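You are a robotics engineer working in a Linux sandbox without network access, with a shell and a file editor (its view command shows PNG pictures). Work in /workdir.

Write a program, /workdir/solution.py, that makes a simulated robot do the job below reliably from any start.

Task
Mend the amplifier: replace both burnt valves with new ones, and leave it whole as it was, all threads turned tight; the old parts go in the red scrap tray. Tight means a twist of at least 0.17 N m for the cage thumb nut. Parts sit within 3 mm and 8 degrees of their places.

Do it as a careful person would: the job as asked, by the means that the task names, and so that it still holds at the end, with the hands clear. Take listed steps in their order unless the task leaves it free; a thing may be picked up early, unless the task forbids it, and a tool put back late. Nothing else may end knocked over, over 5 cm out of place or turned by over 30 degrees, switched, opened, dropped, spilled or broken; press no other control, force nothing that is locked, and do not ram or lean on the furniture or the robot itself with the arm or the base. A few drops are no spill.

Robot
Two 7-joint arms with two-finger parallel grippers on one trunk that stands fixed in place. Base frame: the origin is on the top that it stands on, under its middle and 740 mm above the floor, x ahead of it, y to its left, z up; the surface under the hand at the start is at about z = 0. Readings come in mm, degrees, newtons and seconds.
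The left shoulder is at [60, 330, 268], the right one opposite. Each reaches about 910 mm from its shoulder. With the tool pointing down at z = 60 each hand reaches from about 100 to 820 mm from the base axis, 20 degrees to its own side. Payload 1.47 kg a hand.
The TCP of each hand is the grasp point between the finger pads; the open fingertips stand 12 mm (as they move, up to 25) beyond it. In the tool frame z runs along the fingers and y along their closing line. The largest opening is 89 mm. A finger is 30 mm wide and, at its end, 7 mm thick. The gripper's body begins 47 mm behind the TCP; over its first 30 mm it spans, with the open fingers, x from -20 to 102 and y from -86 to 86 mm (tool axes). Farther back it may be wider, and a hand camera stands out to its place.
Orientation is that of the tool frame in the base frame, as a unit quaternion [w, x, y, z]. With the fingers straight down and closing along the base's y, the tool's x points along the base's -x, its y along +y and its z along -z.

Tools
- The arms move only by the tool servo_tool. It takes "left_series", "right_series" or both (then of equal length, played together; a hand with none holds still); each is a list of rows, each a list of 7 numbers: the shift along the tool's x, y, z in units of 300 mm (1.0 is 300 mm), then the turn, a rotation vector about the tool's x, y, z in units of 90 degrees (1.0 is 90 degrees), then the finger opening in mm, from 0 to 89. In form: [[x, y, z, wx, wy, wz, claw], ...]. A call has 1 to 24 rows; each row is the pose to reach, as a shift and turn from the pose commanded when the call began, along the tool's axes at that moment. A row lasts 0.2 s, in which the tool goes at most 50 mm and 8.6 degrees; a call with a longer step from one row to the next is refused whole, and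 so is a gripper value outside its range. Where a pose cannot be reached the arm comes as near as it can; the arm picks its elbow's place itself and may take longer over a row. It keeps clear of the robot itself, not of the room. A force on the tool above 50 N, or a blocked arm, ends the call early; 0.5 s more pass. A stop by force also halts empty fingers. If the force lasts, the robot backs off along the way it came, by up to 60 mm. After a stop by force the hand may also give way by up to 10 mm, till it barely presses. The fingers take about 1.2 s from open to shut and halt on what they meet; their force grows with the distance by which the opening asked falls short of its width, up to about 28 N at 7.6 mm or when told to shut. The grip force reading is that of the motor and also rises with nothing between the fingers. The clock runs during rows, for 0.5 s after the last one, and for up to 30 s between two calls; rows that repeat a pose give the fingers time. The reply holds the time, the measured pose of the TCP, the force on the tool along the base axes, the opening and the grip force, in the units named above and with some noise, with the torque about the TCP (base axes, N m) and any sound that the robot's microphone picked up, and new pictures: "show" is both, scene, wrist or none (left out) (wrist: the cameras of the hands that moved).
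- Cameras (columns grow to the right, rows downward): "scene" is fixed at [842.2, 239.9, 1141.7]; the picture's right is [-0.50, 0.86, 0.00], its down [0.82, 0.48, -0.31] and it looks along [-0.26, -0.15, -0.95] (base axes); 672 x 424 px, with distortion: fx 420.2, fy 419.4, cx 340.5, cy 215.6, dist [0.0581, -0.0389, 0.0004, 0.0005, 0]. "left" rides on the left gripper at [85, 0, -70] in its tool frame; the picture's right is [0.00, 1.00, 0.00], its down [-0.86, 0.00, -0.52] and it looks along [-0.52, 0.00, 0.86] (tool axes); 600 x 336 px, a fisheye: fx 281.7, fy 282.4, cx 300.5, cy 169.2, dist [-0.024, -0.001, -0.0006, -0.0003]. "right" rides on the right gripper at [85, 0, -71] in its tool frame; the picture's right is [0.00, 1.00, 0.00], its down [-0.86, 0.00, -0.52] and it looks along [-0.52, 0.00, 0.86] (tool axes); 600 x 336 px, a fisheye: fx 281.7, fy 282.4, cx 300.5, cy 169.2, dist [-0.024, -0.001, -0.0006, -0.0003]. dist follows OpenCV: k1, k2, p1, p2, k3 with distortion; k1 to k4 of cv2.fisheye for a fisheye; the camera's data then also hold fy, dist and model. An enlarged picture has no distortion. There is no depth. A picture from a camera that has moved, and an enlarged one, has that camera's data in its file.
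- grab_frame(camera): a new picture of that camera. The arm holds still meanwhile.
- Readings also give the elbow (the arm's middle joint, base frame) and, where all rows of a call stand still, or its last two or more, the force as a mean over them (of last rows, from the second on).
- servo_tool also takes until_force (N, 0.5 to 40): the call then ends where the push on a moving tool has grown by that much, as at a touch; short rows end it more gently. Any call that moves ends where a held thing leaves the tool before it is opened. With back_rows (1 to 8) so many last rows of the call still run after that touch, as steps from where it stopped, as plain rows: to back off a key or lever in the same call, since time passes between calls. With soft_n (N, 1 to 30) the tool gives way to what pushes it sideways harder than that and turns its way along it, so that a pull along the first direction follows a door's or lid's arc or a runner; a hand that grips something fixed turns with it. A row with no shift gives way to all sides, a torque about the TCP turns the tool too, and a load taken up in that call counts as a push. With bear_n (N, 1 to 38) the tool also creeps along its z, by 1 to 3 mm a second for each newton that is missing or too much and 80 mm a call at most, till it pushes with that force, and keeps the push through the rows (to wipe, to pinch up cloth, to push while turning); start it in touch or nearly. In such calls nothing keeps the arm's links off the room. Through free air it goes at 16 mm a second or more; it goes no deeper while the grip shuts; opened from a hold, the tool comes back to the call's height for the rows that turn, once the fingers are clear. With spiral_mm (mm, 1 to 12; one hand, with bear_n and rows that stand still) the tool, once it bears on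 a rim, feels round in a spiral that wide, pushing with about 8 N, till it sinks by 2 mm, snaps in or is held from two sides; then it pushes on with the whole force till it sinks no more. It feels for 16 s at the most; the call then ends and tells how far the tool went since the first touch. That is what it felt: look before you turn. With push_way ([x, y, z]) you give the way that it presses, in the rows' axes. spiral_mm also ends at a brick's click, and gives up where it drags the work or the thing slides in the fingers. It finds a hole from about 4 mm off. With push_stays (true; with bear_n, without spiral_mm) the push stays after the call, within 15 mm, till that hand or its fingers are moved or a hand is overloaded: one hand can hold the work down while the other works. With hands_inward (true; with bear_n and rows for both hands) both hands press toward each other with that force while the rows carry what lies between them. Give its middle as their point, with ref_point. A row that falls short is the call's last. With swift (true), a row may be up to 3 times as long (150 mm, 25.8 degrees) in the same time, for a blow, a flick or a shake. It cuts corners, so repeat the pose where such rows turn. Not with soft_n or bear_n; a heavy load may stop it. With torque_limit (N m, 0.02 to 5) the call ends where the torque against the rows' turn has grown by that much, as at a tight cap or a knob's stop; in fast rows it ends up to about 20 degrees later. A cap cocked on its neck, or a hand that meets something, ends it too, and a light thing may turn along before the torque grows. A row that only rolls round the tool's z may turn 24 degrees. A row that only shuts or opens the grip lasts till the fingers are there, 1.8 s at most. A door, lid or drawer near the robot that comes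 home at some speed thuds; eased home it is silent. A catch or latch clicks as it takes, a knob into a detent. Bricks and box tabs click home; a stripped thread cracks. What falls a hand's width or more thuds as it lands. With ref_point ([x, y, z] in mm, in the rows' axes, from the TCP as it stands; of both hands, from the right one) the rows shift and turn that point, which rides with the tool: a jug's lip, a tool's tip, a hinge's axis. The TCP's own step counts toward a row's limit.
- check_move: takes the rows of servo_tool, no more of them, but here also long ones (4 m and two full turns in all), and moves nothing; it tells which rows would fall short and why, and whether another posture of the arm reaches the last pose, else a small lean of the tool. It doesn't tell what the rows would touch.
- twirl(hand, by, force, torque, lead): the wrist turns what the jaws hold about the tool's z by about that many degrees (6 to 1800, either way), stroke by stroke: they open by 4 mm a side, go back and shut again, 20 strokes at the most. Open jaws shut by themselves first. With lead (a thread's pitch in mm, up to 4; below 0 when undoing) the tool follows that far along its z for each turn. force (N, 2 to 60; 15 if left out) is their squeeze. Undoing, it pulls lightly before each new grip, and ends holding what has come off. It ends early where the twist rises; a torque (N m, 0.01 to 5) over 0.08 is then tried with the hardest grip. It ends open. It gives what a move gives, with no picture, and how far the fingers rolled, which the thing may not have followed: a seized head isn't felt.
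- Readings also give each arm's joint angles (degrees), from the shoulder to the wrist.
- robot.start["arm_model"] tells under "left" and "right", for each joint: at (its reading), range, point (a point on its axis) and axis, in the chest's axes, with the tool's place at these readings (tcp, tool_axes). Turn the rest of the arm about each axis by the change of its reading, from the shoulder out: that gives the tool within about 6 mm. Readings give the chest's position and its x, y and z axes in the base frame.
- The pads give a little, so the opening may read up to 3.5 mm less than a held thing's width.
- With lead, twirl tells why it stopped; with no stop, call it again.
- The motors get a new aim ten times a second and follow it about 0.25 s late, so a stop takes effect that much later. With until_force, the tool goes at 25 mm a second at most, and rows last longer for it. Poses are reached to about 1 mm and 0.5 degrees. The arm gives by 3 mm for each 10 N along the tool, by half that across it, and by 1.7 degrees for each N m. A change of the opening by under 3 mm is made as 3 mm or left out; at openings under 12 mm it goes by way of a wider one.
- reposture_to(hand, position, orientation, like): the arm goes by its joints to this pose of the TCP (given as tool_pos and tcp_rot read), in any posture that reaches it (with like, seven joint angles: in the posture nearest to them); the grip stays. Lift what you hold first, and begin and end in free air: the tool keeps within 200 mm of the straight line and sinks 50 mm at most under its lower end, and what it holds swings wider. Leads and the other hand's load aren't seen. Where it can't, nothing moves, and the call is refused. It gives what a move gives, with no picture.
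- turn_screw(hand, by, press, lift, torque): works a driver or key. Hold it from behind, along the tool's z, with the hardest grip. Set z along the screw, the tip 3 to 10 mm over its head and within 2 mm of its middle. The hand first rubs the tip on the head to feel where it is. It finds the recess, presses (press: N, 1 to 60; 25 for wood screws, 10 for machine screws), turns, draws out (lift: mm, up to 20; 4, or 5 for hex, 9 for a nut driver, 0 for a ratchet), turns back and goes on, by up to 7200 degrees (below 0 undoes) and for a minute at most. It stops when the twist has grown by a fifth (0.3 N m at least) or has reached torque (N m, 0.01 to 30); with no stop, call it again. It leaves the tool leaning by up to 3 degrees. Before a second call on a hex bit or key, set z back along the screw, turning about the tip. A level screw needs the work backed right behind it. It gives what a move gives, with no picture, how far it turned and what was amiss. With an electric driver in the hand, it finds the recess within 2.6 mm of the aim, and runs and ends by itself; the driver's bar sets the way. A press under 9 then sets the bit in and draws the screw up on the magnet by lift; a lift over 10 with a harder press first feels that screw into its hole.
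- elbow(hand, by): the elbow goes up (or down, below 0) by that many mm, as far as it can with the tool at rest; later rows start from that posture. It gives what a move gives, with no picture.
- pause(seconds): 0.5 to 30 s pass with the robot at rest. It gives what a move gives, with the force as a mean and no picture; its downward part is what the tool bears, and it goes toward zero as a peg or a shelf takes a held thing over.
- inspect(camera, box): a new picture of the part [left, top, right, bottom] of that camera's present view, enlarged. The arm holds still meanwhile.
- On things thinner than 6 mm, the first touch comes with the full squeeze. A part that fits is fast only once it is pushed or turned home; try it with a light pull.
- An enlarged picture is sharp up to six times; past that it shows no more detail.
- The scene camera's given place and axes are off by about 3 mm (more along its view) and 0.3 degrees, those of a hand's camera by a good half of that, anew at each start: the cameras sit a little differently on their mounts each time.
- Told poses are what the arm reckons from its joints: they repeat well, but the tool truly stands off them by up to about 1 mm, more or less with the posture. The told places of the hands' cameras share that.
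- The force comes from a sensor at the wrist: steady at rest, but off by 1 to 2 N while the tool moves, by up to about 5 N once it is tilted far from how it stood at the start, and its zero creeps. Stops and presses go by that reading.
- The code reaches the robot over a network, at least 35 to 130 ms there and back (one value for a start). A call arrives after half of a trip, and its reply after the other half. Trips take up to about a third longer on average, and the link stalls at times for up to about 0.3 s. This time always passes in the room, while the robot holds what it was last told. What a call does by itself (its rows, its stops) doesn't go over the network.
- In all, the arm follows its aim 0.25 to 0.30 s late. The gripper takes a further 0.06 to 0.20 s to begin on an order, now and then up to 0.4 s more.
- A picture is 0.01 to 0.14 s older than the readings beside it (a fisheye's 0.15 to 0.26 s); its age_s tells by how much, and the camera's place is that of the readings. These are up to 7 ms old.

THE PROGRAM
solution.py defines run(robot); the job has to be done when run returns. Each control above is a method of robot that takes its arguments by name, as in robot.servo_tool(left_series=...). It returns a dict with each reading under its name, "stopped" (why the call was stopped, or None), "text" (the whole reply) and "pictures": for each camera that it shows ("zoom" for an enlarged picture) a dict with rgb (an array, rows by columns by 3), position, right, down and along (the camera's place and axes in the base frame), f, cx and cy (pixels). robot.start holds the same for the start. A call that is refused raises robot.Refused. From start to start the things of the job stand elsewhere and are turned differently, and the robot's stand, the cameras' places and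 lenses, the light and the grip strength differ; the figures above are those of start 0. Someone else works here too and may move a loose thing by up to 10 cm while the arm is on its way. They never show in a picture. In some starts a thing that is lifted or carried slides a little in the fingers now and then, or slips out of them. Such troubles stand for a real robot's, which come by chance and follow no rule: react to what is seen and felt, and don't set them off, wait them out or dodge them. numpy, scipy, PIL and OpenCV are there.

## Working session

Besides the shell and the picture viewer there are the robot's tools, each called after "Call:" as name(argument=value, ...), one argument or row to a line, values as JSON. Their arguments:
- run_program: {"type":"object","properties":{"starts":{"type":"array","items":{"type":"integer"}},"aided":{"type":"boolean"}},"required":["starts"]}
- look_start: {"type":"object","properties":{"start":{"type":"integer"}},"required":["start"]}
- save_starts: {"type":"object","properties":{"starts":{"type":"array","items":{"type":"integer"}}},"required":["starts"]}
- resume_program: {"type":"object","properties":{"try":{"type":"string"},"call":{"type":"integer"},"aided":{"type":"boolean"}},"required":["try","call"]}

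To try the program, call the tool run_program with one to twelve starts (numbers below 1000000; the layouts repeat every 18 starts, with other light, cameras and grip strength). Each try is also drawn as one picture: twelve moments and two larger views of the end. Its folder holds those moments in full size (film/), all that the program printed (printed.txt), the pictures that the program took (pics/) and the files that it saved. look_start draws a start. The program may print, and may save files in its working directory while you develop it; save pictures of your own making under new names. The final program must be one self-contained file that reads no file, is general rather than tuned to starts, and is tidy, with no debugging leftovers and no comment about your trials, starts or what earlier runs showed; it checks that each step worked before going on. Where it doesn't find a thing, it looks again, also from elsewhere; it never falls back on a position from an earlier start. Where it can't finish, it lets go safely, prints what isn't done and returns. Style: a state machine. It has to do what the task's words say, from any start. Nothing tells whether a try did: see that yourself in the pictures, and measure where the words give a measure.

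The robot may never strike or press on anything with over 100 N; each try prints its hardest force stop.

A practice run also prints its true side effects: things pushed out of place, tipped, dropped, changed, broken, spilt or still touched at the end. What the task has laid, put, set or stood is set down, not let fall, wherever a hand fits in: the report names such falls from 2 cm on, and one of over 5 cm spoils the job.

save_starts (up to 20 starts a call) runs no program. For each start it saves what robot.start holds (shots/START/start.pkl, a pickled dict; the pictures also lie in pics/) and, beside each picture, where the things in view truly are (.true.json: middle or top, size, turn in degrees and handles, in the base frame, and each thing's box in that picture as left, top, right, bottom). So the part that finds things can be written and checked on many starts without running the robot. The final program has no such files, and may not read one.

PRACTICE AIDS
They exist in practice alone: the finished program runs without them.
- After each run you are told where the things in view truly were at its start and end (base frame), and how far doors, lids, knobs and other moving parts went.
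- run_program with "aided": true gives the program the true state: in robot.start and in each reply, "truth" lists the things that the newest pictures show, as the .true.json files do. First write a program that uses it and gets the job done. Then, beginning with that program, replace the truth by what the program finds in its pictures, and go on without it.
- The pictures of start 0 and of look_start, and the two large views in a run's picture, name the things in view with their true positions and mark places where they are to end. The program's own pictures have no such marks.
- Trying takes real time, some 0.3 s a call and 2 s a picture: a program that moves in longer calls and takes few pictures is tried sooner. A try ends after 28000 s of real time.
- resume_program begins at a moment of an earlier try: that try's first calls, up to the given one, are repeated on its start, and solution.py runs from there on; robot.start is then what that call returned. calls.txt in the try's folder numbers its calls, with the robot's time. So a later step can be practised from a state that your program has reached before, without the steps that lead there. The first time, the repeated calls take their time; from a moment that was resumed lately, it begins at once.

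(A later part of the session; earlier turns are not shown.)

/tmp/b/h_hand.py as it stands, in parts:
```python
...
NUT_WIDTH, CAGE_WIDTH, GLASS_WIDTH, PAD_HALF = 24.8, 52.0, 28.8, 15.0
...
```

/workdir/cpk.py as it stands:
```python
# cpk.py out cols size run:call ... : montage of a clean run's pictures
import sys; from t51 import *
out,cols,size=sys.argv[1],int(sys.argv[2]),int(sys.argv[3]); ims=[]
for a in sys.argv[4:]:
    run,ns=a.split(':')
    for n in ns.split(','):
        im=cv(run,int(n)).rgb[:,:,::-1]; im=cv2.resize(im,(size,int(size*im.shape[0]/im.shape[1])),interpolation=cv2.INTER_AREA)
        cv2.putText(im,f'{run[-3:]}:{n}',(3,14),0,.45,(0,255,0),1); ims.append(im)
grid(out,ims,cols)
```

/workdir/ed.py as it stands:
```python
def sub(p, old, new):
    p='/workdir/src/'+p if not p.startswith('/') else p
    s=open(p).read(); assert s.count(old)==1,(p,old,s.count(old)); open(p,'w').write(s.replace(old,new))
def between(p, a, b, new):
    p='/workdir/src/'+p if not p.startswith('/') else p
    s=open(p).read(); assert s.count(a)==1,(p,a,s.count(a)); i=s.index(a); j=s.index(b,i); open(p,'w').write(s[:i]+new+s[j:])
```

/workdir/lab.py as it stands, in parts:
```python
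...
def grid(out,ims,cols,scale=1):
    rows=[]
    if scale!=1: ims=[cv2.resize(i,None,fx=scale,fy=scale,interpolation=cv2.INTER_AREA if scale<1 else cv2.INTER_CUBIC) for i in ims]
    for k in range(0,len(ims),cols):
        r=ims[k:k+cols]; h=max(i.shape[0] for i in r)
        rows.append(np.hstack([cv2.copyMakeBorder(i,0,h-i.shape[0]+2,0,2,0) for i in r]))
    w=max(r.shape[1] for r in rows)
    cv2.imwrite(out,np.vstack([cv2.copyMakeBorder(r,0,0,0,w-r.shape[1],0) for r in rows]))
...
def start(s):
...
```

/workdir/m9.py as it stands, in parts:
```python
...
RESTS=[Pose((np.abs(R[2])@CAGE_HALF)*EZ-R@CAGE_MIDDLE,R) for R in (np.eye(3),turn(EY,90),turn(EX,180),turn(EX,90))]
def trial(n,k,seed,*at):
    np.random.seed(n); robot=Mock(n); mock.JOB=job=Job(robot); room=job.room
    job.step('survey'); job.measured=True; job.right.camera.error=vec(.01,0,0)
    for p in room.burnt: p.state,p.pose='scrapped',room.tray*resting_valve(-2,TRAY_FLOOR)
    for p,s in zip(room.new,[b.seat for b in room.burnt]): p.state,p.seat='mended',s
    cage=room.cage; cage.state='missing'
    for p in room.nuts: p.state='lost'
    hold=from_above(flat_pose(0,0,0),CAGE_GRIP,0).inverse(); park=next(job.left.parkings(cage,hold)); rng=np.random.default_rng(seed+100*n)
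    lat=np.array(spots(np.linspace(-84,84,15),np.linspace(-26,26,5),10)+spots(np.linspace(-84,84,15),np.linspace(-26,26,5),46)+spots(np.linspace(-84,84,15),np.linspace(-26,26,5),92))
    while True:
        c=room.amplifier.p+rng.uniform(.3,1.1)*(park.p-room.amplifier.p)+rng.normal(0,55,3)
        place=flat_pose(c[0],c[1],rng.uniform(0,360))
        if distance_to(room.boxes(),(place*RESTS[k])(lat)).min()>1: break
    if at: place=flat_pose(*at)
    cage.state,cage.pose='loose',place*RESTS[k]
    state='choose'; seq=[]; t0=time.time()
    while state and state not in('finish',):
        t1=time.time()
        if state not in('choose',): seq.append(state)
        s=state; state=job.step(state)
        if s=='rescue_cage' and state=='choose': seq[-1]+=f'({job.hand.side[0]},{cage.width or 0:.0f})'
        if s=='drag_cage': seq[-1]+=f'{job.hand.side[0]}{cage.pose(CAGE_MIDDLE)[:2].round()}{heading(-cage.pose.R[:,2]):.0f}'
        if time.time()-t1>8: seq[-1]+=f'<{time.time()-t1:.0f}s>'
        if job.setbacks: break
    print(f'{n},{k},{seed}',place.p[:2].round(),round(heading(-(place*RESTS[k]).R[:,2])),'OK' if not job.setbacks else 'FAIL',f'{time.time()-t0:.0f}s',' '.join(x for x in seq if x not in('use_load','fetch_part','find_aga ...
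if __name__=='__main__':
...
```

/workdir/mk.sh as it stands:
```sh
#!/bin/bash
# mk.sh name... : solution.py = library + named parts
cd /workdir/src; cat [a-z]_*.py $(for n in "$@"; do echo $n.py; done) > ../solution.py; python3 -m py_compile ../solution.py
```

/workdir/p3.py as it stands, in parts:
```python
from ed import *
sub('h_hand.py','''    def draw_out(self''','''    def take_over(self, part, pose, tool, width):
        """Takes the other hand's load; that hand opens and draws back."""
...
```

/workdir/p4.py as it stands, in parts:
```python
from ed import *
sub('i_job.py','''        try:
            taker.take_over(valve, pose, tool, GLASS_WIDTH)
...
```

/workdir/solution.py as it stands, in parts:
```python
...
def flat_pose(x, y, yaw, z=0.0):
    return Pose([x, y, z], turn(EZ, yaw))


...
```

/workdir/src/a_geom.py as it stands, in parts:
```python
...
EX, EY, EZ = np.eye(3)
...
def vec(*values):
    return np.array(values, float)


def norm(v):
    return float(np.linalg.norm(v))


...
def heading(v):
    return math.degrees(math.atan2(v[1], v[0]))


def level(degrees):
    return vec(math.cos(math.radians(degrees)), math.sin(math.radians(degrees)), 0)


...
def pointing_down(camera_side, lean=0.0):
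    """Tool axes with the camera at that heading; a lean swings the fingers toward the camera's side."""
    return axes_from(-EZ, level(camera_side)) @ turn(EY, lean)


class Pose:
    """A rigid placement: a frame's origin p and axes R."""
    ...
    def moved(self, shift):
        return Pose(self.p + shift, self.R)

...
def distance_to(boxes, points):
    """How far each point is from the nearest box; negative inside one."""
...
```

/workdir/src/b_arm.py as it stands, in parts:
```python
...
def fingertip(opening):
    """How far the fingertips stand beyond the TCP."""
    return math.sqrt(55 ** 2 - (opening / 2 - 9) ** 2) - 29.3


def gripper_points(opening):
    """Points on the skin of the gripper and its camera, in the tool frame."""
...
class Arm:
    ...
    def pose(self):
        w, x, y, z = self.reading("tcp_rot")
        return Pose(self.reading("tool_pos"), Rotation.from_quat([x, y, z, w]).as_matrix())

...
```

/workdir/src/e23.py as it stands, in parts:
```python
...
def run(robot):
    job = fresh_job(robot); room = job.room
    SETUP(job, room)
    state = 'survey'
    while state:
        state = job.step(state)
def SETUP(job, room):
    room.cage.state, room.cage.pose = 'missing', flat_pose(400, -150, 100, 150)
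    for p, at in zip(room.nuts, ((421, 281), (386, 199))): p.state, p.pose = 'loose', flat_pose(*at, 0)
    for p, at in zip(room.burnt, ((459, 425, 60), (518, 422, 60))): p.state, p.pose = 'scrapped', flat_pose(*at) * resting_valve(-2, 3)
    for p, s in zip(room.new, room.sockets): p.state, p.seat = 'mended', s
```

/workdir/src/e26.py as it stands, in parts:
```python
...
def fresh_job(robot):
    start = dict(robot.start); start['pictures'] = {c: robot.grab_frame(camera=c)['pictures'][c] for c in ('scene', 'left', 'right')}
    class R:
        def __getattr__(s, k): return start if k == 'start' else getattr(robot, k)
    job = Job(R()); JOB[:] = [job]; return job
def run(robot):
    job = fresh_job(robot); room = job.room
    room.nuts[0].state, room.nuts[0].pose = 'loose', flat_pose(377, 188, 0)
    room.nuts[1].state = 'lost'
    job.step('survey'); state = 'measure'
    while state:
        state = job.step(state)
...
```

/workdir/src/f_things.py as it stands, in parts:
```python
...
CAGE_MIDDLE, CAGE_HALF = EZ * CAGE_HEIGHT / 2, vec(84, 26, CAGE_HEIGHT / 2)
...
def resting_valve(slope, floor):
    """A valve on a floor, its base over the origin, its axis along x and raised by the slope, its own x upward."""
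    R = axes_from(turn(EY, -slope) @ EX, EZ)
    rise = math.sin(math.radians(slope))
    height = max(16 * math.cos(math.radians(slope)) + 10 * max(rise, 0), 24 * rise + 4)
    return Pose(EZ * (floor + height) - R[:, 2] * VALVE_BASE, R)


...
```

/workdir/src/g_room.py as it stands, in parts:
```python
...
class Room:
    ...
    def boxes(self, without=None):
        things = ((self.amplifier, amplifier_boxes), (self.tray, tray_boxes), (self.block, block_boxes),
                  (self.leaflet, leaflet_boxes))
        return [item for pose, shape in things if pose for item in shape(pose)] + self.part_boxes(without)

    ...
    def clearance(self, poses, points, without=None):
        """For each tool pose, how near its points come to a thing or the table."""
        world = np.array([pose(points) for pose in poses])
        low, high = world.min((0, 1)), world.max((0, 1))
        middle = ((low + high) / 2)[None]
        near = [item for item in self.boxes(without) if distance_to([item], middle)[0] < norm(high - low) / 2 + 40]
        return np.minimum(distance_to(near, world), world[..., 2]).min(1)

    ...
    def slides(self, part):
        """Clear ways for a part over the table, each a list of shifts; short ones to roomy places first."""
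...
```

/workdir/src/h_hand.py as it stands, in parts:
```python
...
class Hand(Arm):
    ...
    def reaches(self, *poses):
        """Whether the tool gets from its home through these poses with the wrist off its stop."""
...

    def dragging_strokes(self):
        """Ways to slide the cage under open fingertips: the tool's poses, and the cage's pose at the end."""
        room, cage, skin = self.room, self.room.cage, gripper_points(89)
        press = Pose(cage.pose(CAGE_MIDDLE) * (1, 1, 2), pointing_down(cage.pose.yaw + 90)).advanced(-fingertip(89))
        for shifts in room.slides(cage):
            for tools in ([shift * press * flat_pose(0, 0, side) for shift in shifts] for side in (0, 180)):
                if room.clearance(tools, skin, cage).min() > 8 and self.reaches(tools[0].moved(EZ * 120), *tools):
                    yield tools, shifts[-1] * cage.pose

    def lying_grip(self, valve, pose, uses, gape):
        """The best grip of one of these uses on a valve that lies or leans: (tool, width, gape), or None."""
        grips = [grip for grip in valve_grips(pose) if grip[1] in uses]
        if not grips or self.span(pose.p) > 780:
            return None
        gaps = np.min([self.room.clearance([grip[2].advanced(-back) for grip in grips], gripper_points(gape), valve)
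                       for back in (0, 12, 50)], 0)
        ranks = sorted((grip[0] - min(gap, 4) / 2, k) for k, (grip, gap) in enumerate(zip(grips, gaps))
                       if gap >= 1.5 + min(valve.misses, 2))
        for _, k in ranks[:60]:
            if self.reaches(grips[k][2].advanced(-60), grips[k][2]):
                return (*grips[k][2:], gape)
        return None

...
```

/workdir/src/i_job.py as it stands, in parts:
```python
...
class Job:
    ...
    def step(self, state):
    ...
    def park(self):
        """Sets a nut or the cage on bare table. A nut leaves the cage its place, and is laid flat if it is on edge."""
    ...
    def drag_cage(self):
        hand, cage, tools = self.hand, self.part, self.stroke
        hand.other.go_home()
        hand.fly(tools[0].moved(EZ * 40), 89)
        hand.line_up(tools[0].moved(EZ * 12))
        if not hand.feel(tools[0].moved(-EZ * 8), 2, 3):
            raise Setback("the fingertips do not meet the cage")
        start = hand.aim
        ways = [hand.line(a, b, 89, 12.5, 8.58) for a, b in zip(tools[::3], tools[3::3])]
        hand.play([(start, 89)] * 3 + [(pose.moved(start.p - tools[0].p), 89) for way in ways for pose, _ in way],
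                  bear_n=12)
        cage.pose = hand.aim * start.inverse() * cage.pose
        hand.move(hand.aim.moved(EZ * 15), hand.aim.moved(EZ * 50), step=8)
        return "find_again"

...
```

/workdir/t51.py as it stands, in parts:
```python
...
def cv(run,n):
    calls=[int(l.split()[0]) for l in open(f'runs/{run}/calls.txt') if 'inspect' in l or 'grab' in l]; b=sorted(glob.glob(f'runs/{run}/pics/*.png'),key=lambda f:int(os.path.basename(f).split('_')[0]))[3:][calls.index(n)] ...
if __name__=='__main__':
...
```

View /workdir/runs/038_start184/film.png

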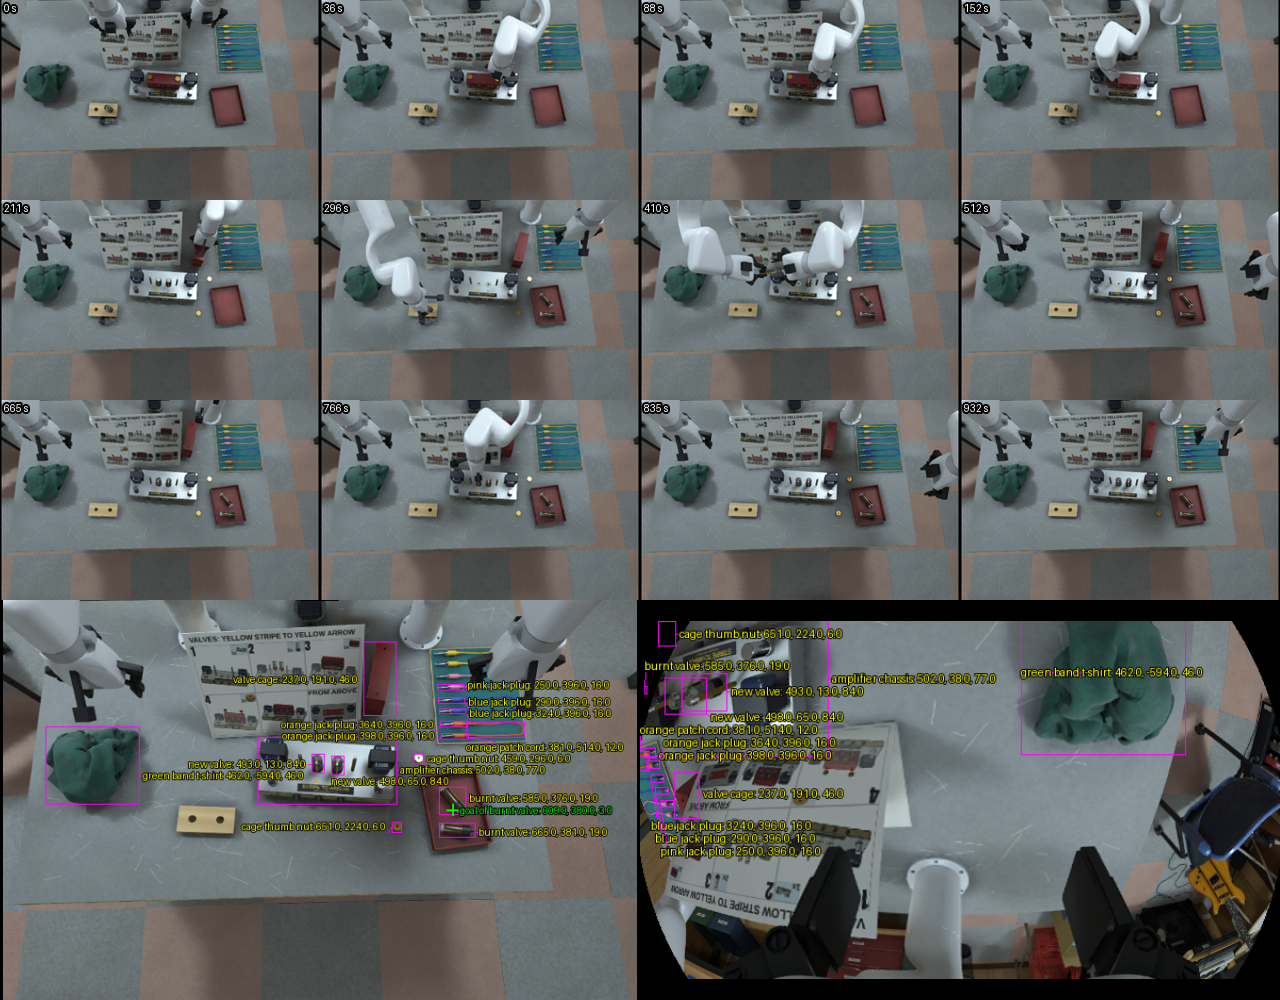

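```bash
cd /workdir; ./mk.sh; python3 - <<'E'
s=open('m9.py').read()
s=s.replace("def trial(n,k,seed):","def trial(n,k,seed,*at):")
s=s.replace("    cage.state,cage.pose='loose',place*RESTS[k]","    if at: place=flat_pose(*at)\n    cage.state,cage.pose='loose',place*RESTS[k]")
open('m9.py','w').write(s)
E
export OMP_NUM_THREADS=1; timeout 400 python3 m9.py 4,0,0,237,191,165 4,0,0,237,191,172 4,0,0,237,191,-10 2>&1 | cut -c1-250; awk '$2>385 && $2<680 && /inspect/{printf "%s:%s ",$1,$2}' runs/038_start184/calls.txt; echo; grep -n "def stripe_turned" -A32 src/f_things.py
```

```text
plan_drag: the cage lies where no hand can take it
4,0,0 [237. 191.] -180 FAIL 7s rescue_cage plan_drag []
plan_drag: the cage lies where no hand can take it
4,0,0 [237. 191.] -180 FAIL 7s rescue_cage plan_drag []
plan_drag: the cage lies where no hand can take it
4,0,0 [237. 191.] -180 FAIL 7s rescue_cage plan_drag []
191:385.8 193:389.4 200:400.1 203:405.2 205:407.5 207:409.9 215:426.8 218:431.5 220:434.2 223:439.0 226:444.5 228:446.8 230:449.1 238:466.1 241:470.4 243:473.2 246:478.2 249:484.0 251:486.3 253:488.7 261:505.2 264:509.6 266:512.4 278:531.4 281:536.0 283:538.7 292:554.3 294:556.9 297:563.3 299:565.5 302:569.8 304:572.0 307:578.4 314:590.2 317:595.0 319:597.4 321:599.7 330:616.8 333:619.4 345:635.1 348:640.6 351:644.0 354:648.5 357:654.5 360:661.3 366:670.8 369:675.2 371:678.0 
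319:def stripe_turned(views, pose, screens=()):
320-    """The valve's pose with its x toward the stripe, and how clearly the stripe shows."""
321-    angles = np.arange(0, 360, 2)
322-    radial = np.array([level(angle) for angle in angles])
323-    heights = np.r_[np.arange(-28, -11, 2), np.arange(-6, 25, 3)]
324-    points = pose(radial[:, None] * np.where(heights < -10, 16.2, 15.0)[:, None] + np.outer(heights, EZ))
325-    found, looked = np.zeros(len(angles)), np.full(len(angles), 4.0)
326-    for view in views:
327-        uv, seen = view.sees(points, screens)
328-        facing = ramp(radial @ unit(pose.inverse()(view.pose.p) * (1, 1, 0)), 0.25, 0.5)[:, None] * seen
329-        found += (tint_of(sample(view.colours(0.3, pose.p), uv), "yellow") * facing).sum(1)
330-        looked += facing.sum(1)
331-    share = found / looked
332-    inner, outer = (ndimage.uniform_filter1d(share, width, mode="wrap") for width in (7, 21))
333-    peak = int(np.argmax(inner - outer))
334-    near = np.arange(peak - 7, peak + 8)
335-    weights = np.maximum(share[near % len(angles)] - 0.3 * inner[peak], 1e-6)
336-    return pose * flat_pose(0, 0, 2 * np.average(near, weights=weights)), 1.5 * (inner - outer)[peak]
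337-
338-
```

```bash
cd /workdir && python3 cpk.py v/a1.png 5 256 038_start184:200,203,205,207,226,228,230,249,251,253,292,294,297,299,302,304,307,314,317,319
```

```text
(no output)
```

View /workdir/v/a1.png

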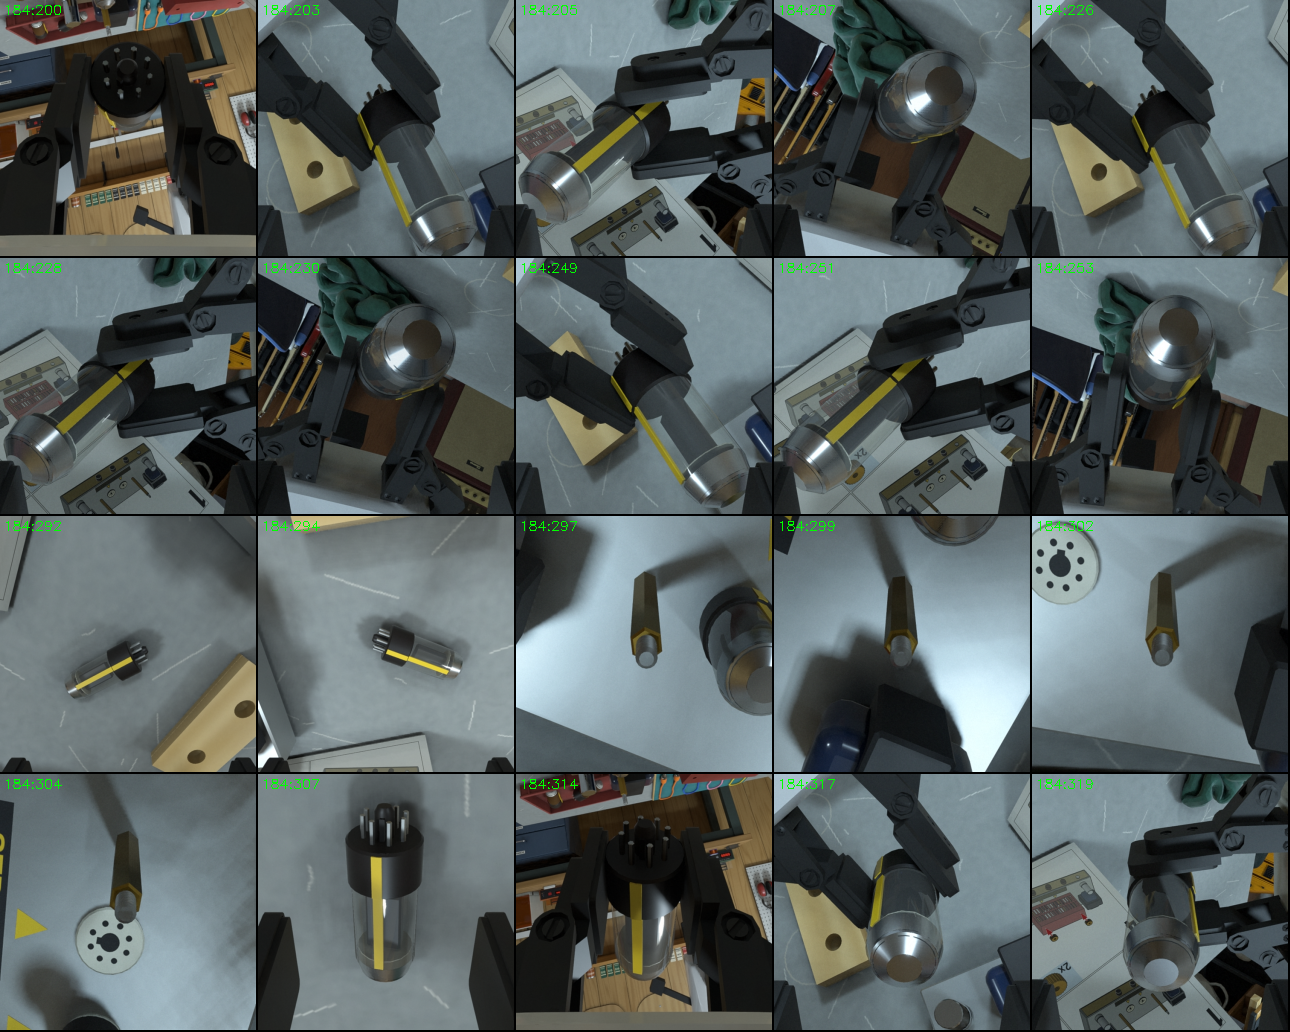

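```bash
cd /workdir && awk '/grab/{printf "%s:%s ",$1,$2}' runs/038_start184/calls.txt; echo; awk '$2>500 && $2<700{printf "%s:%s:%s ",$1,$2,substr($4,1,3)}' runs/038_start184/calls.txt; echo; python3 - <<'E'
from t51 import *
run='038_start184'
L=[l.split() for l in open(f'runs/{run}/calls.txt')]
for l in L:
    if l[3] in('inspect',) and 590<float(l[1])<780: v=cv(run,int(l[0])); print(l[0],l[1],v.pose.p.round(),end=' | ')
G=[int(l[0]) for l in L if l[3]=='grab_frame']
ims=[]
for n in G[1:9]:
    im=cv(run,n).rgb[:,:,::-1][:260,200:620].copy(); cv2.putText(im,str(n),(3,14),0,.5,(0,255,0),1); ims.append(im)
grid('v/a1.png',ims,3)
E
```

```text
10:15.6 221:434.3 244:473.3 267:512.5 284:538.8 372:678.1 403:727.4 439:779.7 474:835.0 508:888.3 
258:500.2:ser 259:503.1:ser 260:505.1:ser 261:505.2:ins 262:507.3:ser 263:509.5:ser 264:509.6:ins 265:512.3:ser 266:512.4:ins 267:512.5:gra 268:516.8:ser 269:520.4:ser 270:521.5:ser 271:522.7:ser 272:523.5:ser 273:524.6:ser 274:525.6:ser 275:528.2:ser 276:529.3:ser 277:531.3:ser 278:531.4:ins 279:533.6:ser 280:535.9:ser 281:536.0:ins 282:538.6:ser 283:538.7:ins 284:538.8:gra 285:542.9:ser 286:546.5:ser 287:547.5:ser 288:548.7:ser 289:550.0:ser 290:552.4:ser 291:554.2:ser 292:554.3:ins 293:556.8:ser 294:556.9:ins 295:560.8:ser 296:563.2:ser 297:563.3:ins 298:565.4:ser 299:565.5:ins 300:567.9:ser 301:569.7:rep 302:569.8:ins 303:571.9:ser 304:572.0:ins 305:575.5:ser 306:578.3:ser 307:578.4:ins 308:579.7:ser 309:580.6:ser 310:583.6:ser 311:585.0:ser 312:586.6:ser 313:590.1:ser 314:590.2:ins 315:593.5:ser 316:595.0:ser 317:595.0:ins 318:597.3:ser 319:597.4:ins 320:599.6:ser 321:599.7:ins 322:602.4:ser 323:603.2:ser 324:606.2:ser 325:607.7:ser 326:609.1:ser 327:610.3:ser 328:613.2:ser 329:616.7:ser 330:616.8:ins 331:617.6:ser 332:619.3:ser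 333:619.4:ins 334:620.6:ser 335:622.7:ser 336:623.8:ser 337:624.8:ser 338:625.8:ser 339:626.9:ser 340:627.9:ser 341:628.9:ser 342:630.2:ser 343:631.4:ser 344:635.0:ser 345:635.1:ins 346:639.2:ser 347:640.5:rep 348:640.6:ins 349:642.7:ser 350:643.9:rep 351:644.0:ins 352:646.9:ser 353:648.4:rep 354:648.5:ins 355:652.9:ser 356:654.4:rep 357:654.5:ins 358:659.0:ser 359:661.2:rep 360:661.3:ins 361:662.4:ser 362:665.4:ser 363:666.4:ser 364:668.7:ser 365:670.7:ser 366:670.8:ins 367:672.9:ser 368:675.1:ser 369:675.2:ins 370:677.9:ser 371:678.0:ins 372:678.1:gra 373:683.2:ser 374:684.6:rep 375:684.7:ins 376:687.4:ser 377:689.0:rep 378:689.0:ins 379:693.6:ser 380:695.5:rep 381:695.6:ins 382:699.7:ser 
314 590.2 [ 500. -263.  265.] | 317 595.0 [482. -53. 432.] | 319 597.4 [607. -18. 364.] | 321 599.7 [480.  42. 321.] | 330 616.8 [547.  78. 312.] | 333 619.4 [545.  78. 257.] | 345 635.1 [554.  68. 262.] | 348 640.6 [384. 224. 206.] | 351 644.0 [355. 343. 384.] | 354 648.5 [284. 136. 384.] | 357 654.5 [217. 284. 301.] | 360 661.3 [218. 129. 313.] | 366 670.8 [ 580. -390.  456.] | 369 675.2 [559. 248. 457.] | 371 678.0 [599. 568. 456.] | 375 684.7 [318. 265. 385.] | 378 689.0 [184.  94. 384.] | 381 695.6 [259. 252. 314.] | 384 701.5 [275. 139. 313.] | 386 705.6 [544. 123. 316.] | 388 707.7 [515.  63. 316.] | 390 710.2 [533. -24. 316.] | 392 712.4 [492. -75. 316.] | 397 720.1 [ 580. -390.  456.] | 400 724.5 [559. 249. 456.] | 402 727.2 [599. 569. 456.] | 405 732.7 [538.  72. 339.] | 407 735.2 [480. -14. 340.] | 410 739.9 [318. 266. 384.] | 413 744.3 [184.  94. 384.] | 416 747.4 [279. 142. 313.] | 419 752.4 [187. 157. 313.] | 421 756.6 [544. 122. 316.] | 423 758.8 [515.  62. 316.] | 425 761.2 [533. -24. 316.] | 427 763.4 [492. -75. 316.] | 432 771.0 [ 580. -390.  456.] | 435 775.4 [559.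 249. 457.] | 438 779.6 [599. 568. 456.] | 
```

View /workdir/v/a1.png

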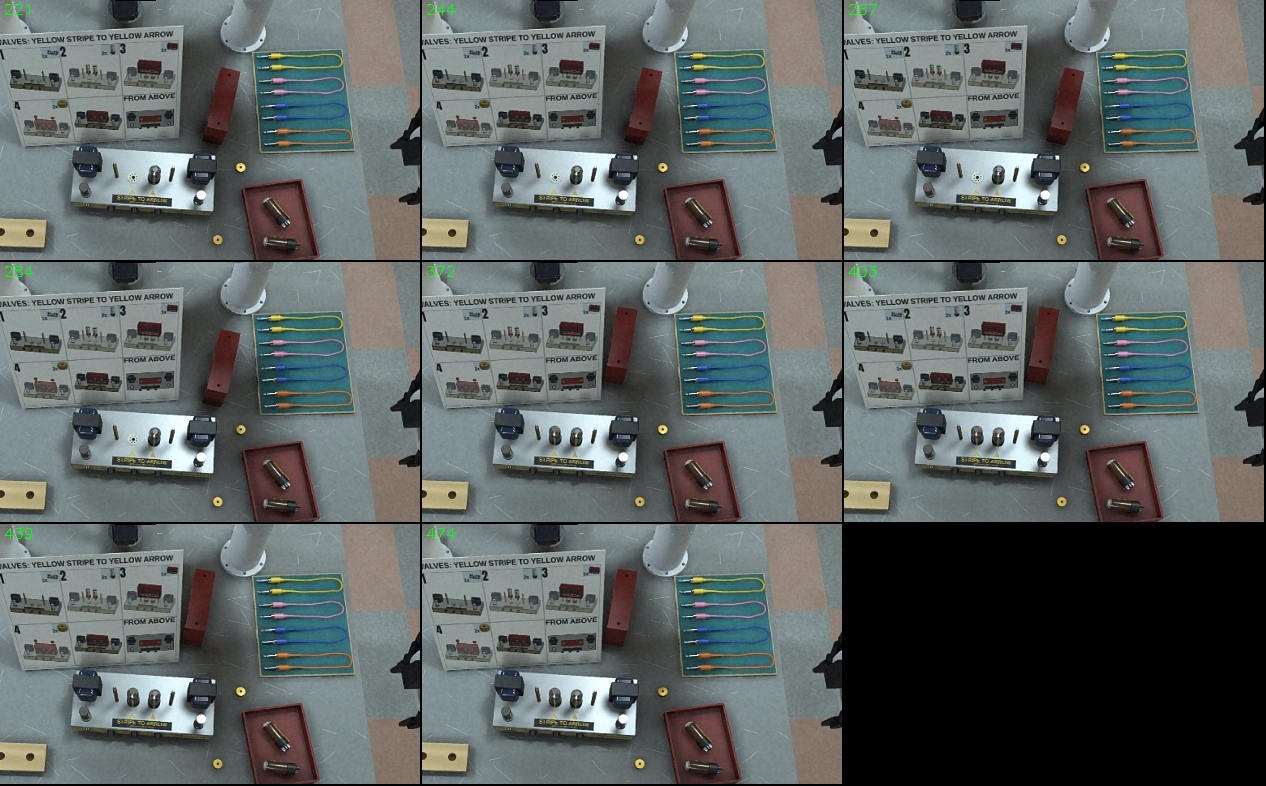

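```bash
cd /workdir; python3 - <<'E'
s=open('m9.py').read()
s=s.replace("""        if distance_to(room.boxes(),(place*RESTS[k])(lat)).min()>1: break
""","""        if seed>=100: place=flat_pose(*(park.p+rng.uniform(55,100)*level(rng.uniform(0,360)))[:2],park.yaw+rng.uniform(-15,15))
        if distance_to(room.boxes(),(place*RESTS[k])(lat)).min()>(8 if seed>=100 else 1) and (seed<100 or np.linalg.norm((place(lat)-vec(60,330,0))[:,:2],axis=1).min()>70): break
""").replace("round(heading(-(place*RESTS[k]).R[:,2]))","round(heading(-(place*RESTS[k]).R[:,2]) if k else place.yaw)")
open('m9.py','w').write(s)
E
cat > m12.sh <<'E'
#!/bin/bash
cd /workdir; export OMP_NUM_THREADS=1
python3 m9.py $(for n in $(seq 0 17); do for s in 100 101 102; do echo $n,0,$s; done; done) > m_a.txt 2>&1 &
python3 m9.py $(for n in $(seq 0 17); do for s in 103 104 105; do echo $n,0,$s; done; done) > m_b.txt 2>&1; wait
cat m_a.txt m_b.txt | grep "FAIL\|rescue\|Error" | cut -c1-200; echo "ok $(cat m_a.txt m_b.txt | grep -c ' OK ')"
E
chmod +x m12.sh; nproc; time timeout 560 ./m12.sh
```

```text
2
4,0,102 [294. 188.] -2 OK 1s rescue_cage(l,52) stand_cage fit_cage []
7,0,101 [ 408. -129.] -78 OK 1s rescue_cage(r,52) stand_cage fit_cage []
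8,0,101 [247. 328.] 24 OK 1s rescue_cage(l,52) stand_cage fit_cage []
7,0,103 [ 395. -112.] -80 OK 1s rescue_cage(r,52) stand_cage fit_cage []
7,0,104 [ 415. -121.] -61 OK 1s rescue_cage(r,52) stand_cage fit_cage []
7,0,105 [454. -94.] -66 OK 1s rescue_cage(r,52) stand_cage fit_cage []
8,0,103 [244. 334.] 16 OK 1s rescue_cage(l,52) stand_cage fit_cage []
10,0,103 [ 297. -137.] 12 OK 1s rescue_cage(r,52) stand_cage fit_cage []
10,0,104 [ 269. -196.] 7 OK 1s rescue_cage(r,52) stand_cage fit_cage []
10,0,105 [ 276. -166.] -11 OK 1s rescue_cage(r,52) stand_cage fit_cage []
ok 108
real	1m16.523s
user	2m22.740s
sys	0m0.690s
```

```bash
cd /workdir && python3 - <<'E'
from ed import *
between('h_hand.py', '    def dragging_strokes(self):', '    def lying_grip(', '''    def dragging_strokes(self):
        """Ways to slide the cage under open fingertips: the tool's poses, and the cage's pose at the end.

        By a wall the tool leans, and presses with the fingertips' corners."""
        room, cage, skin = self.room, self.room.cage, gripper_points(89)
        presses = [Pose(cage.pose(CAGE_MIDDLE) * (1, 1, 2), pointing_down(cage.pose.yaw + side, lean))
                   * flat_pose(-corner, 0, 0, -fingertip(89))
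                   for lean, corner in ((0, 0), (-25, PAD_HALF)) for side in (90, -90)]
        for shifts in room.slides(cage):
            for tools in ([shift * press for shift in shifts] for press in presses):
                if room.clearance(tools, skin, cage).min() > 8 and self.reaches(tools[0].moved(EZ * 120), *tools):
                    yield tools, shifts[-1] * cage.pose

''')
sub('i_job.py', "                  bear_n=12)", "                  bear_n=12, push_way=(-start.R[2]).tolist())")
E
export OMP_NUM_THREADS=1; timeout 400 python3 m9.py 4,0,0,237,191,165 4,0,0,237,191,172 4,0,0,237,191,-10 2,3,0 2>&1 | cut -c1-250; python3 - <<'E'
from lab import *
for lean,c in ((0,0),(-25,15)):
    t=Pose((0,0,92.5),pointing_down(90,lean))*flat_pose(-c,0,0,-fingertip(89)); P=t(gripper_points(89)); i=P[:,2].argmin(); print(P[i].round(1),P[:,1].min().round())
E
```

```text
4,0,0 [237. 191.] 165 OK 6s rescue_cage plan_drag drag_cagel[297. 251.]-119 fit_cage []
4,0,0 [237. 191.] 172 OK 7s rescue_cage plan_drag drag_cagel[267. 221.]-73 fit_cage []
4,0,0 [237. 191.] -10 OK 7s rescue_cage plan_drag drag_cagel[267. 221.]-90 fit_cage []
2,3,0 [427. -18.] -153 OK 4s rescue_cage plan_drag drag_cager[ 427. -138.]-123 rescue_cage(r,2) pass_cage stand_cage fit_cage []
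[-44.5 -15.   92.5] -58.0
[-44.5   0.   92.5] -28.0
```

```bash
cd /workdir && python3 - <<'E'
s=open('src/e23.py').read()
s=s[:s.index('def SETUP')]+'''def SETUP(job, room):
    room.cage.state, room.cage.pose = 'missing', flat_pose(310, 235, 165, 0)
    for p, at in zip(room.nuts, ((459, 296), (651, 224))): p.state, p.pose = 'loose', flat_pose(*at, 0)
    for p, at in zip(room.burnt, ((585, 376, 60), (665, 381, 90))): p.state, p.pose = 'scrapped', flat_pose(*at) * resting_valve(-2, 3)
    for p, s in zip(room.new, room.sockets): p.state, p.seat = 'mended', s
STOP_AT = ('fit_nut',)
'''
s=s.replace("    state = 'survey'\n","    job.step('survey'); state = 'measure'\n")
open('src/e27.py','w').write(s)
E
./mk.sh dev e27
```

```text
(no output)
```

Call:
resume_program(
  try="038_start184",
  call=372,
  aided=true,
)

```text
start 184: the program ran to its end; ended at 1103 s after 259 calls; force stops 0; side effects: none; picture: runs/057_start184/film.png
truly, at the start (base frame, mm): amplifier chassis middle [502.0, 38.0, 77.0], turned 85.0 degrees; valve cage middle [495.0, 39.0, 96.0], turned 85.0 degrees; new valve middle [685.0, -267.0, 15.0], turned 175.0 degrees; new valve middle [624.0, -250.0, 54.0], turned 87.0 degrees; cage thumb nut middle [489.0, -29.0, 149.0], turned 85.0 degrees; cage thumb nut middle [502.0, 107.0, 149.0], turned 85.0 degrees; burnt valve middle [493.0, 13.0, 84.0], turned 85.0 degrees; burnt valve middle [498.0, 65.0, 84.0], turned 85.0 degrees; red scrap tray top [609.0, 380.0, 3.0], turned 96.0 degrees; amplifier leaflet middle [281.0, -77.0, 133.0], turned 92.0 degrees; blue jack plug middle [324.0, 396.0, 16.0], turned 178.0 degrees; orange jack plug middle [364.0, 396.0, 16.0], turned 0.0 degrees; blue jack plug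 middle [290.0, 396.0, 16.0], turned 1.0 degrees; orange jack plug middle [398.0, 396.0, 16.0], turned 1.0 degrees; pink jack plug middle [250.0, 396.0, 16.0], turned 178.0 degrees; pink jack plug middle [216.0, 396.0, 16.0], turned 1.0 degrees
truly, at the end (base frame, mm): amplifier chassis middle [502.0, 38.0, 77.0], turned 85.0 degrees; valve cage middle [496.0, 43.0, 104.0], turned 83.0 degrees; new valve middle [493.0, 13.0, 84.0], turned 85.0 degrees; new valve middle [498.0, 65.0, 84.0], turned 85.0 degrees; cage thumb nut middle [459.0, 296.0, 6.0], turned 158.0 degrees; cage thumb nut middle [651.0, 224.0, 6.0], turned 143.0 degrees; burnt valve middle [665.0, 381.0, 19.0], turned 150.0 degrees; burnt valve middle [585.0, 376.0, 19.0], turned 122.0 degrees; red scrap tray top [609.0, 380.0, 3.0], turned 96.0 degrees; amplifier leaflet middle [281.0, -77.0, 133.0], turned 92.0 degrees; orange jack plug middle [398.0, 396.0, 16.0], turned 1.0 degrees; green band t-shirt middle [462.0, -594.0, 46.0], its own corners (two of the hem, then the upper outer ends) [[363.0, -551.0, 2.0], [395.0, -569.0, 1.0], [365.0, -633.0, 30.0], [365.0, -619.0, 4.0]], the middle of its top edge [520.0, -615.0, 79.0], 13% lying open; orange jack plug middle [364.0, 396.0, 16.0], turned 0.0 degrees; red scrap tray middle [609.0, 380.0, 15.0], turned 96.0 degrees; blue jack plug middle [324.0, 396.0, 16.0], turned 178.0 degrees; blue jack plug middle [290.0, 396.0, 16.0], turned 1.0 degrees
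measure: the amplifier's posts do not match
rescue_cage: the left fingers met something 27 mm short of the cage
check_seat: the cage does not sit in its place
lift_cage: the cage has slipped out of the left hand
measure: a post of the amplifier is not where it was
```

```bash
cd /workdir; grep -n "^==\|SETBACK\|fit \|  cage (\|bear\|mount_error\|until_force" runs/057_start184/trace.txt | grep -v "furnish" | sed "s/\['loose', 'loose', //; s/, 'scrapped.*//" | cut -c1-230 | head -130
```

```text
1:== survey (call 0) real 1505s 'missing'
36:== measure (call 9) real 1528s 'missing'
44:     fit mount_error post_outline sup 0.71 seen 0.93 moved [2.3, 4.9, -11.3] 0.0deg -> [499.3,102.4,131.2] yaw 84.6 z[0.0,-0.0,1.0]
45:     fit mount_error post_outline sup 0.99 seen 1.00 moved [1.7, 3.3, 6.9] 0.0deg -> [500.7,109.8,149.4] yaw 84.6 z[0.0,-0.0,1.0]
46:     fit mount_error post_outline sup 0.90 seen 1.00 moved [0.2, 0.7, 6.1] 0.0deg -> [499.2,106.2,148.6] yaw 84.6 z[0.0,-0.0,1.0]
47:      mount_error [-4.22  0.92 -0.47]
48:     fit measure post_outline sup 0.86 seen 0.96 moved [-0.0, -0.2, -0.0] 0.0deg -> [497.6,101.5,142.5] yaw 84.6 z[0.0,0.0,1.0]
54:     fit measure post_outline sup 0.60 seen 1.00 moved [-0.6, -0.8, 0.0] 0.0deg -> [486.6,-28.8,142.5] yaw 84.6 z[0.0,0.0,1.0]
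55:!! SETBACK measure
56:== recover (call 20) real 1561s 'missing'
60:== survey (call 22) real 1565s 'missing'
107:== search_seats (call 31) real 1586s 'missing'
109:== search_near (call 31) real 1586s 'missing'
135:     fit fit_loose_cage cage_edges sup 0.47 seen 0.99 moved [-1.1, -2.2, 0.0] 0.7deg -> [236.5,187.3,0.0] yaw 168.2 z[0.0,0.0,1.0]
138:      cage (array([236.5, 187.3,  46.3]), '[236.5,187.3,92.5] yaw 168.2 z[-0.0,-0.0,-1.0]')
139:== measure (call 52) real 1638s 'loose'
145:     fit measure post_outline sup 0.51 seen 1.00 moved [0.7, -0.4, 0.0] 0.0deg -> [499.9,105.3,142.5] yaw 84.6 z[0.0,-0.0,1.0]
150:     fit measure post_outline sup 0.65 seen 1.00 moved [0.4, -0.9, 0.0] 0.0deg -> [486.8,-29.8,142.5] yaw 84.6 z[-0.0,-0.0,1.0]
151:== fetch_part (call 60) real 1661s 'loose'
153:== rescue_cage (call 60) real 1661s 'loose'
159:#65 t=783.2 (5r) servo l[13] [323.0,191.4,121.4] F[-0.4,0.4,1.3] T[0.04,0.0,0.0] op 21.5/0.1 j[6,-21,0,-127] until_force=5 stopped in row 10 (left hand): FORCE
161:!! SETBACK rescue_cage
162:== recover (call 66) real 1683s 'loose'
166:== survey (call 68) real 1687s 'missing'
214:== search_seats (call 78) real 1715s 'missing'
216:== search_near (call 78) real 1715s 'missing'
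244:     fit fit_loose_cage cage_edges sup 0.41 seen 0.89 moved [-1.6, -1.4, -0.0] 1.4deg -> [237.1,184.5,0.0] yaw 167.7 z[0.0,0.0,1.0]
247:      cage (array([237.1, 184.5,  46.3]), '[237.1,184.5,0.0] yaw 167.7 z[0.0,0.0,1.0]')
248:== measure (call 101) real 1790s 'loose'
254:     fit measure post_outline sup 0.65 seen 1.00 moved [-0.1, 1.7, -0.0] 0.0deg -> [499.0,107.1,142.5] yaw 84.5 z[0.0,-0.0,1.0]
259:     fit measure post_outline sup 0.67 seen 1.00 moved [0.4, -0.5, -0.0] 0.0deg -> [487.2,-29.7,142.5] yaw 84.5 z[0.0,0.0,1.0]
260:== fetch_part (call 109) real 1810s 'loose'
262:== rescue_cage (call 109) real 1811s 'loose'
282:== plan_drag (call 127) real 1896s 'loose'
284:== drag_cage (call 127) real 1896s 'loose'
289:#131 t=911.8 (4r) servo l[7] [234.9,176.9,109.7] F[0.3,-0.2,1.9] T[0.09,0.04,-0.01] op 88.8/0.0 j[21,-47,1,77] until_force=2 stopped in row 6 (left hand): FORCE
290:#132 t=914.5 (7r) servo l[9] [252.9,202.5,108.8] F[-2.6,-3.0,12.6] T[0.14,0.21,-0.01] op 89.5/2.1 j[-8,-54,27,69] bear_n=12 left hand out of reach, approached as far as the arm can: row 6 (row 6: the arm would meet the robot's
292:== find_again (call 133) real 1925s 'loose'
313:     fit fit_loose_cage cage_edges sup 0.36 seen 1.00 moved [0.8, -4.3, -0.0] 0.8deg -> [250.0,212.1,0.0] yaw -179.4 z[-0.0,-0.0,1.0]
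315:== search_seats (call 150) real 1975s 'missing'
317:== search_near (call 150) real 1975s 'missing'
344:     fit fit_loose_cage cage_edges sup 0.48 seen 1.00 moved [2.4, 0.1, -0.6] 2.2deg -> [254.5,220.6,7.1] yaw -179.5 z[-0.001,-0.042,0.999]
347:      cage (array([254.5, 218.7,  53.3]), '[254.5,220.6,7.1] yaw -179.5 z[-0.001,-0.042,0.999]')
348:== fetch_part (call 172) real 2043s 'loose'
350:== lift_part (call 172) real 2043s 'loose'
355:     fit sight cage_outline sup 0.51 seen 1.00 moved [0.6, 0.5, 0.0] 0.1deg -> [255.1,221.1,7.1] yaw -179.6 z[-0.001,-0.042,0.999]
357:#177 t=986.7 (4r) servo l[11] [254.5,218.1,91.8] F[-0.6,-0.4,0.9] T[0.06,-0.07,-0.01] op 60.7/0.0 j[32,-39,-1,34] until_force=5
360:== fit_cage (call 179) real 2062s 'held'
364:     fit see_load cage_outline sup 0.48 seen 0.93 moved [-0.9, -0.4, -4.8] 0.0deg -> [492.1,38.3,167.0] yaw 85.1 z[0.004,0.002,1.0]
365:     fit see_load cage_outline sup 0.70 seen 0.89 moved [0.4, 5.6, -5.8] 1.0deg -> [493.4,44.4,165.9] yaw 85.1 z[0.003,-0.017,1.0]
367:#183 t=998.9 (11r) servo l[20] [492.5,34.9,162.9] F[0.0,-0.5,-1.2] T[0.09,-0.01,0.0] op 52.5/28.2 j[44,14,-11,-64] until_force=5
369:#185 t=1002.0 (7r) servo l[9] [493.6,35.2,144.3] F[0.3,-0.4,-1.3] T[0.07,-0.06,-0.05] op 52.2/27.7 j[44,15,-11,-65] until_force=3 stopped in row 9 (left hand): FORCE
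371:#187 t=1006.5 (5r) servo l[6] [492.7,36.3,204.3] F[0.0,-0.5,1.0] T[0.08,0.0,0.0] op 72.9/0.0 j[44,11,-11,-64] until_force=6
372:== check_seat (call 187) real 2104s 'mended'
375:     fit sight cage_outline sup 0.59 seen 1.00 moved [1.4, 0.4, 4.5] 0.0deg -> [494.5,39.1,54.5] yaw 85.1 z[-0.0,0.0,1.0]
380:     fit see_seated cage_outline sup 0.49 seen 1.00 moved [-0.9, 0.2, 2.9] 0.0deg -> [492.2,39.0,57.9] yaw 85.1 z[0.0,-0.0,1.0]
381:!! SETBACK check_seat
382:== recover (call 192) real 2115s 'fitted'
386:== survey (call 194) real 2119s 'fitted'
434:== measure (call 204) real 2148s 'fitted'
440:     fit measure stud_outline sup 0.50 seen 1.00 moved [-0.5, -0.4, -0.0] 0.0deg -> [499.3,103.7,142.5] yaw 85.1 z[0.0,0.0,1.0]
445:     fit measure stud_outline sup 0.56 seen 1.00 moved [-0.2, 0.6, -0.0] 0.0deg -> [486.3,-30.8,142.5] yaw 85.1 z[0.0,-0.0,1.0]
446:== lift_cage (call 212) real 2172s 'fitted'
451:     fit sight cage_outline sup 0.60 seen 1.00 moved [1.6, -1.7, -0.0] 0.1deg -> [494.4,34.8,57.9] yaw 84.6 z[0.0,-0.0,1.0]
453:#217 t=1049.6 (4r) servo l[13] [494.4,35.3,142.7] F[-0.4,-0.4,1.1] T[0.07,-0.05,0.01] op 74.7/0.0 j[32,16,2,-61] until_force=5
457:!! SETBACK lift_cage
458:== recover (call 220) real 2197s 'missing'
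462:== survey (call 222) real 2200s 'missing'
509:== search_seats (call 231) real 2225s 'missing'
515:     fit see_seated cage_outline sup 0.37 seen 1.00 moved [2.8, -0.2, 4.7] 0.0deg -> [495.6,36.2,59.7] yaw 84.5 z[0.0,-0.0,1.0]
516:== search_near (call 235) real 2241s 'missing'
537:     fit fit_loose_cage cage_edges sup 0.55 seen 0.98 moved [-2.1, 2.6, 1.7] 2.0deg -> [498.1,50.5,63.3] yaw 83.2 z[-0.042,-0.086,0.995]
540:      cage (array([496.2,  46.5, 109.3]), '[498.1,50.5,63.3] yaw 83.2 z[-0.042,-0.086,0.995]')
541:== measure (call 251) real 2281s 'loose'
547:     fit measure post_outline sup 0.23 seen 1.00 moved [-0.6, 0.1, -0.0] 0.0deg -> [494.8,108.2,142.5] yaw 84.5 z[-0.0,-0.0,1.0]
548:!! SETBACK measure
```

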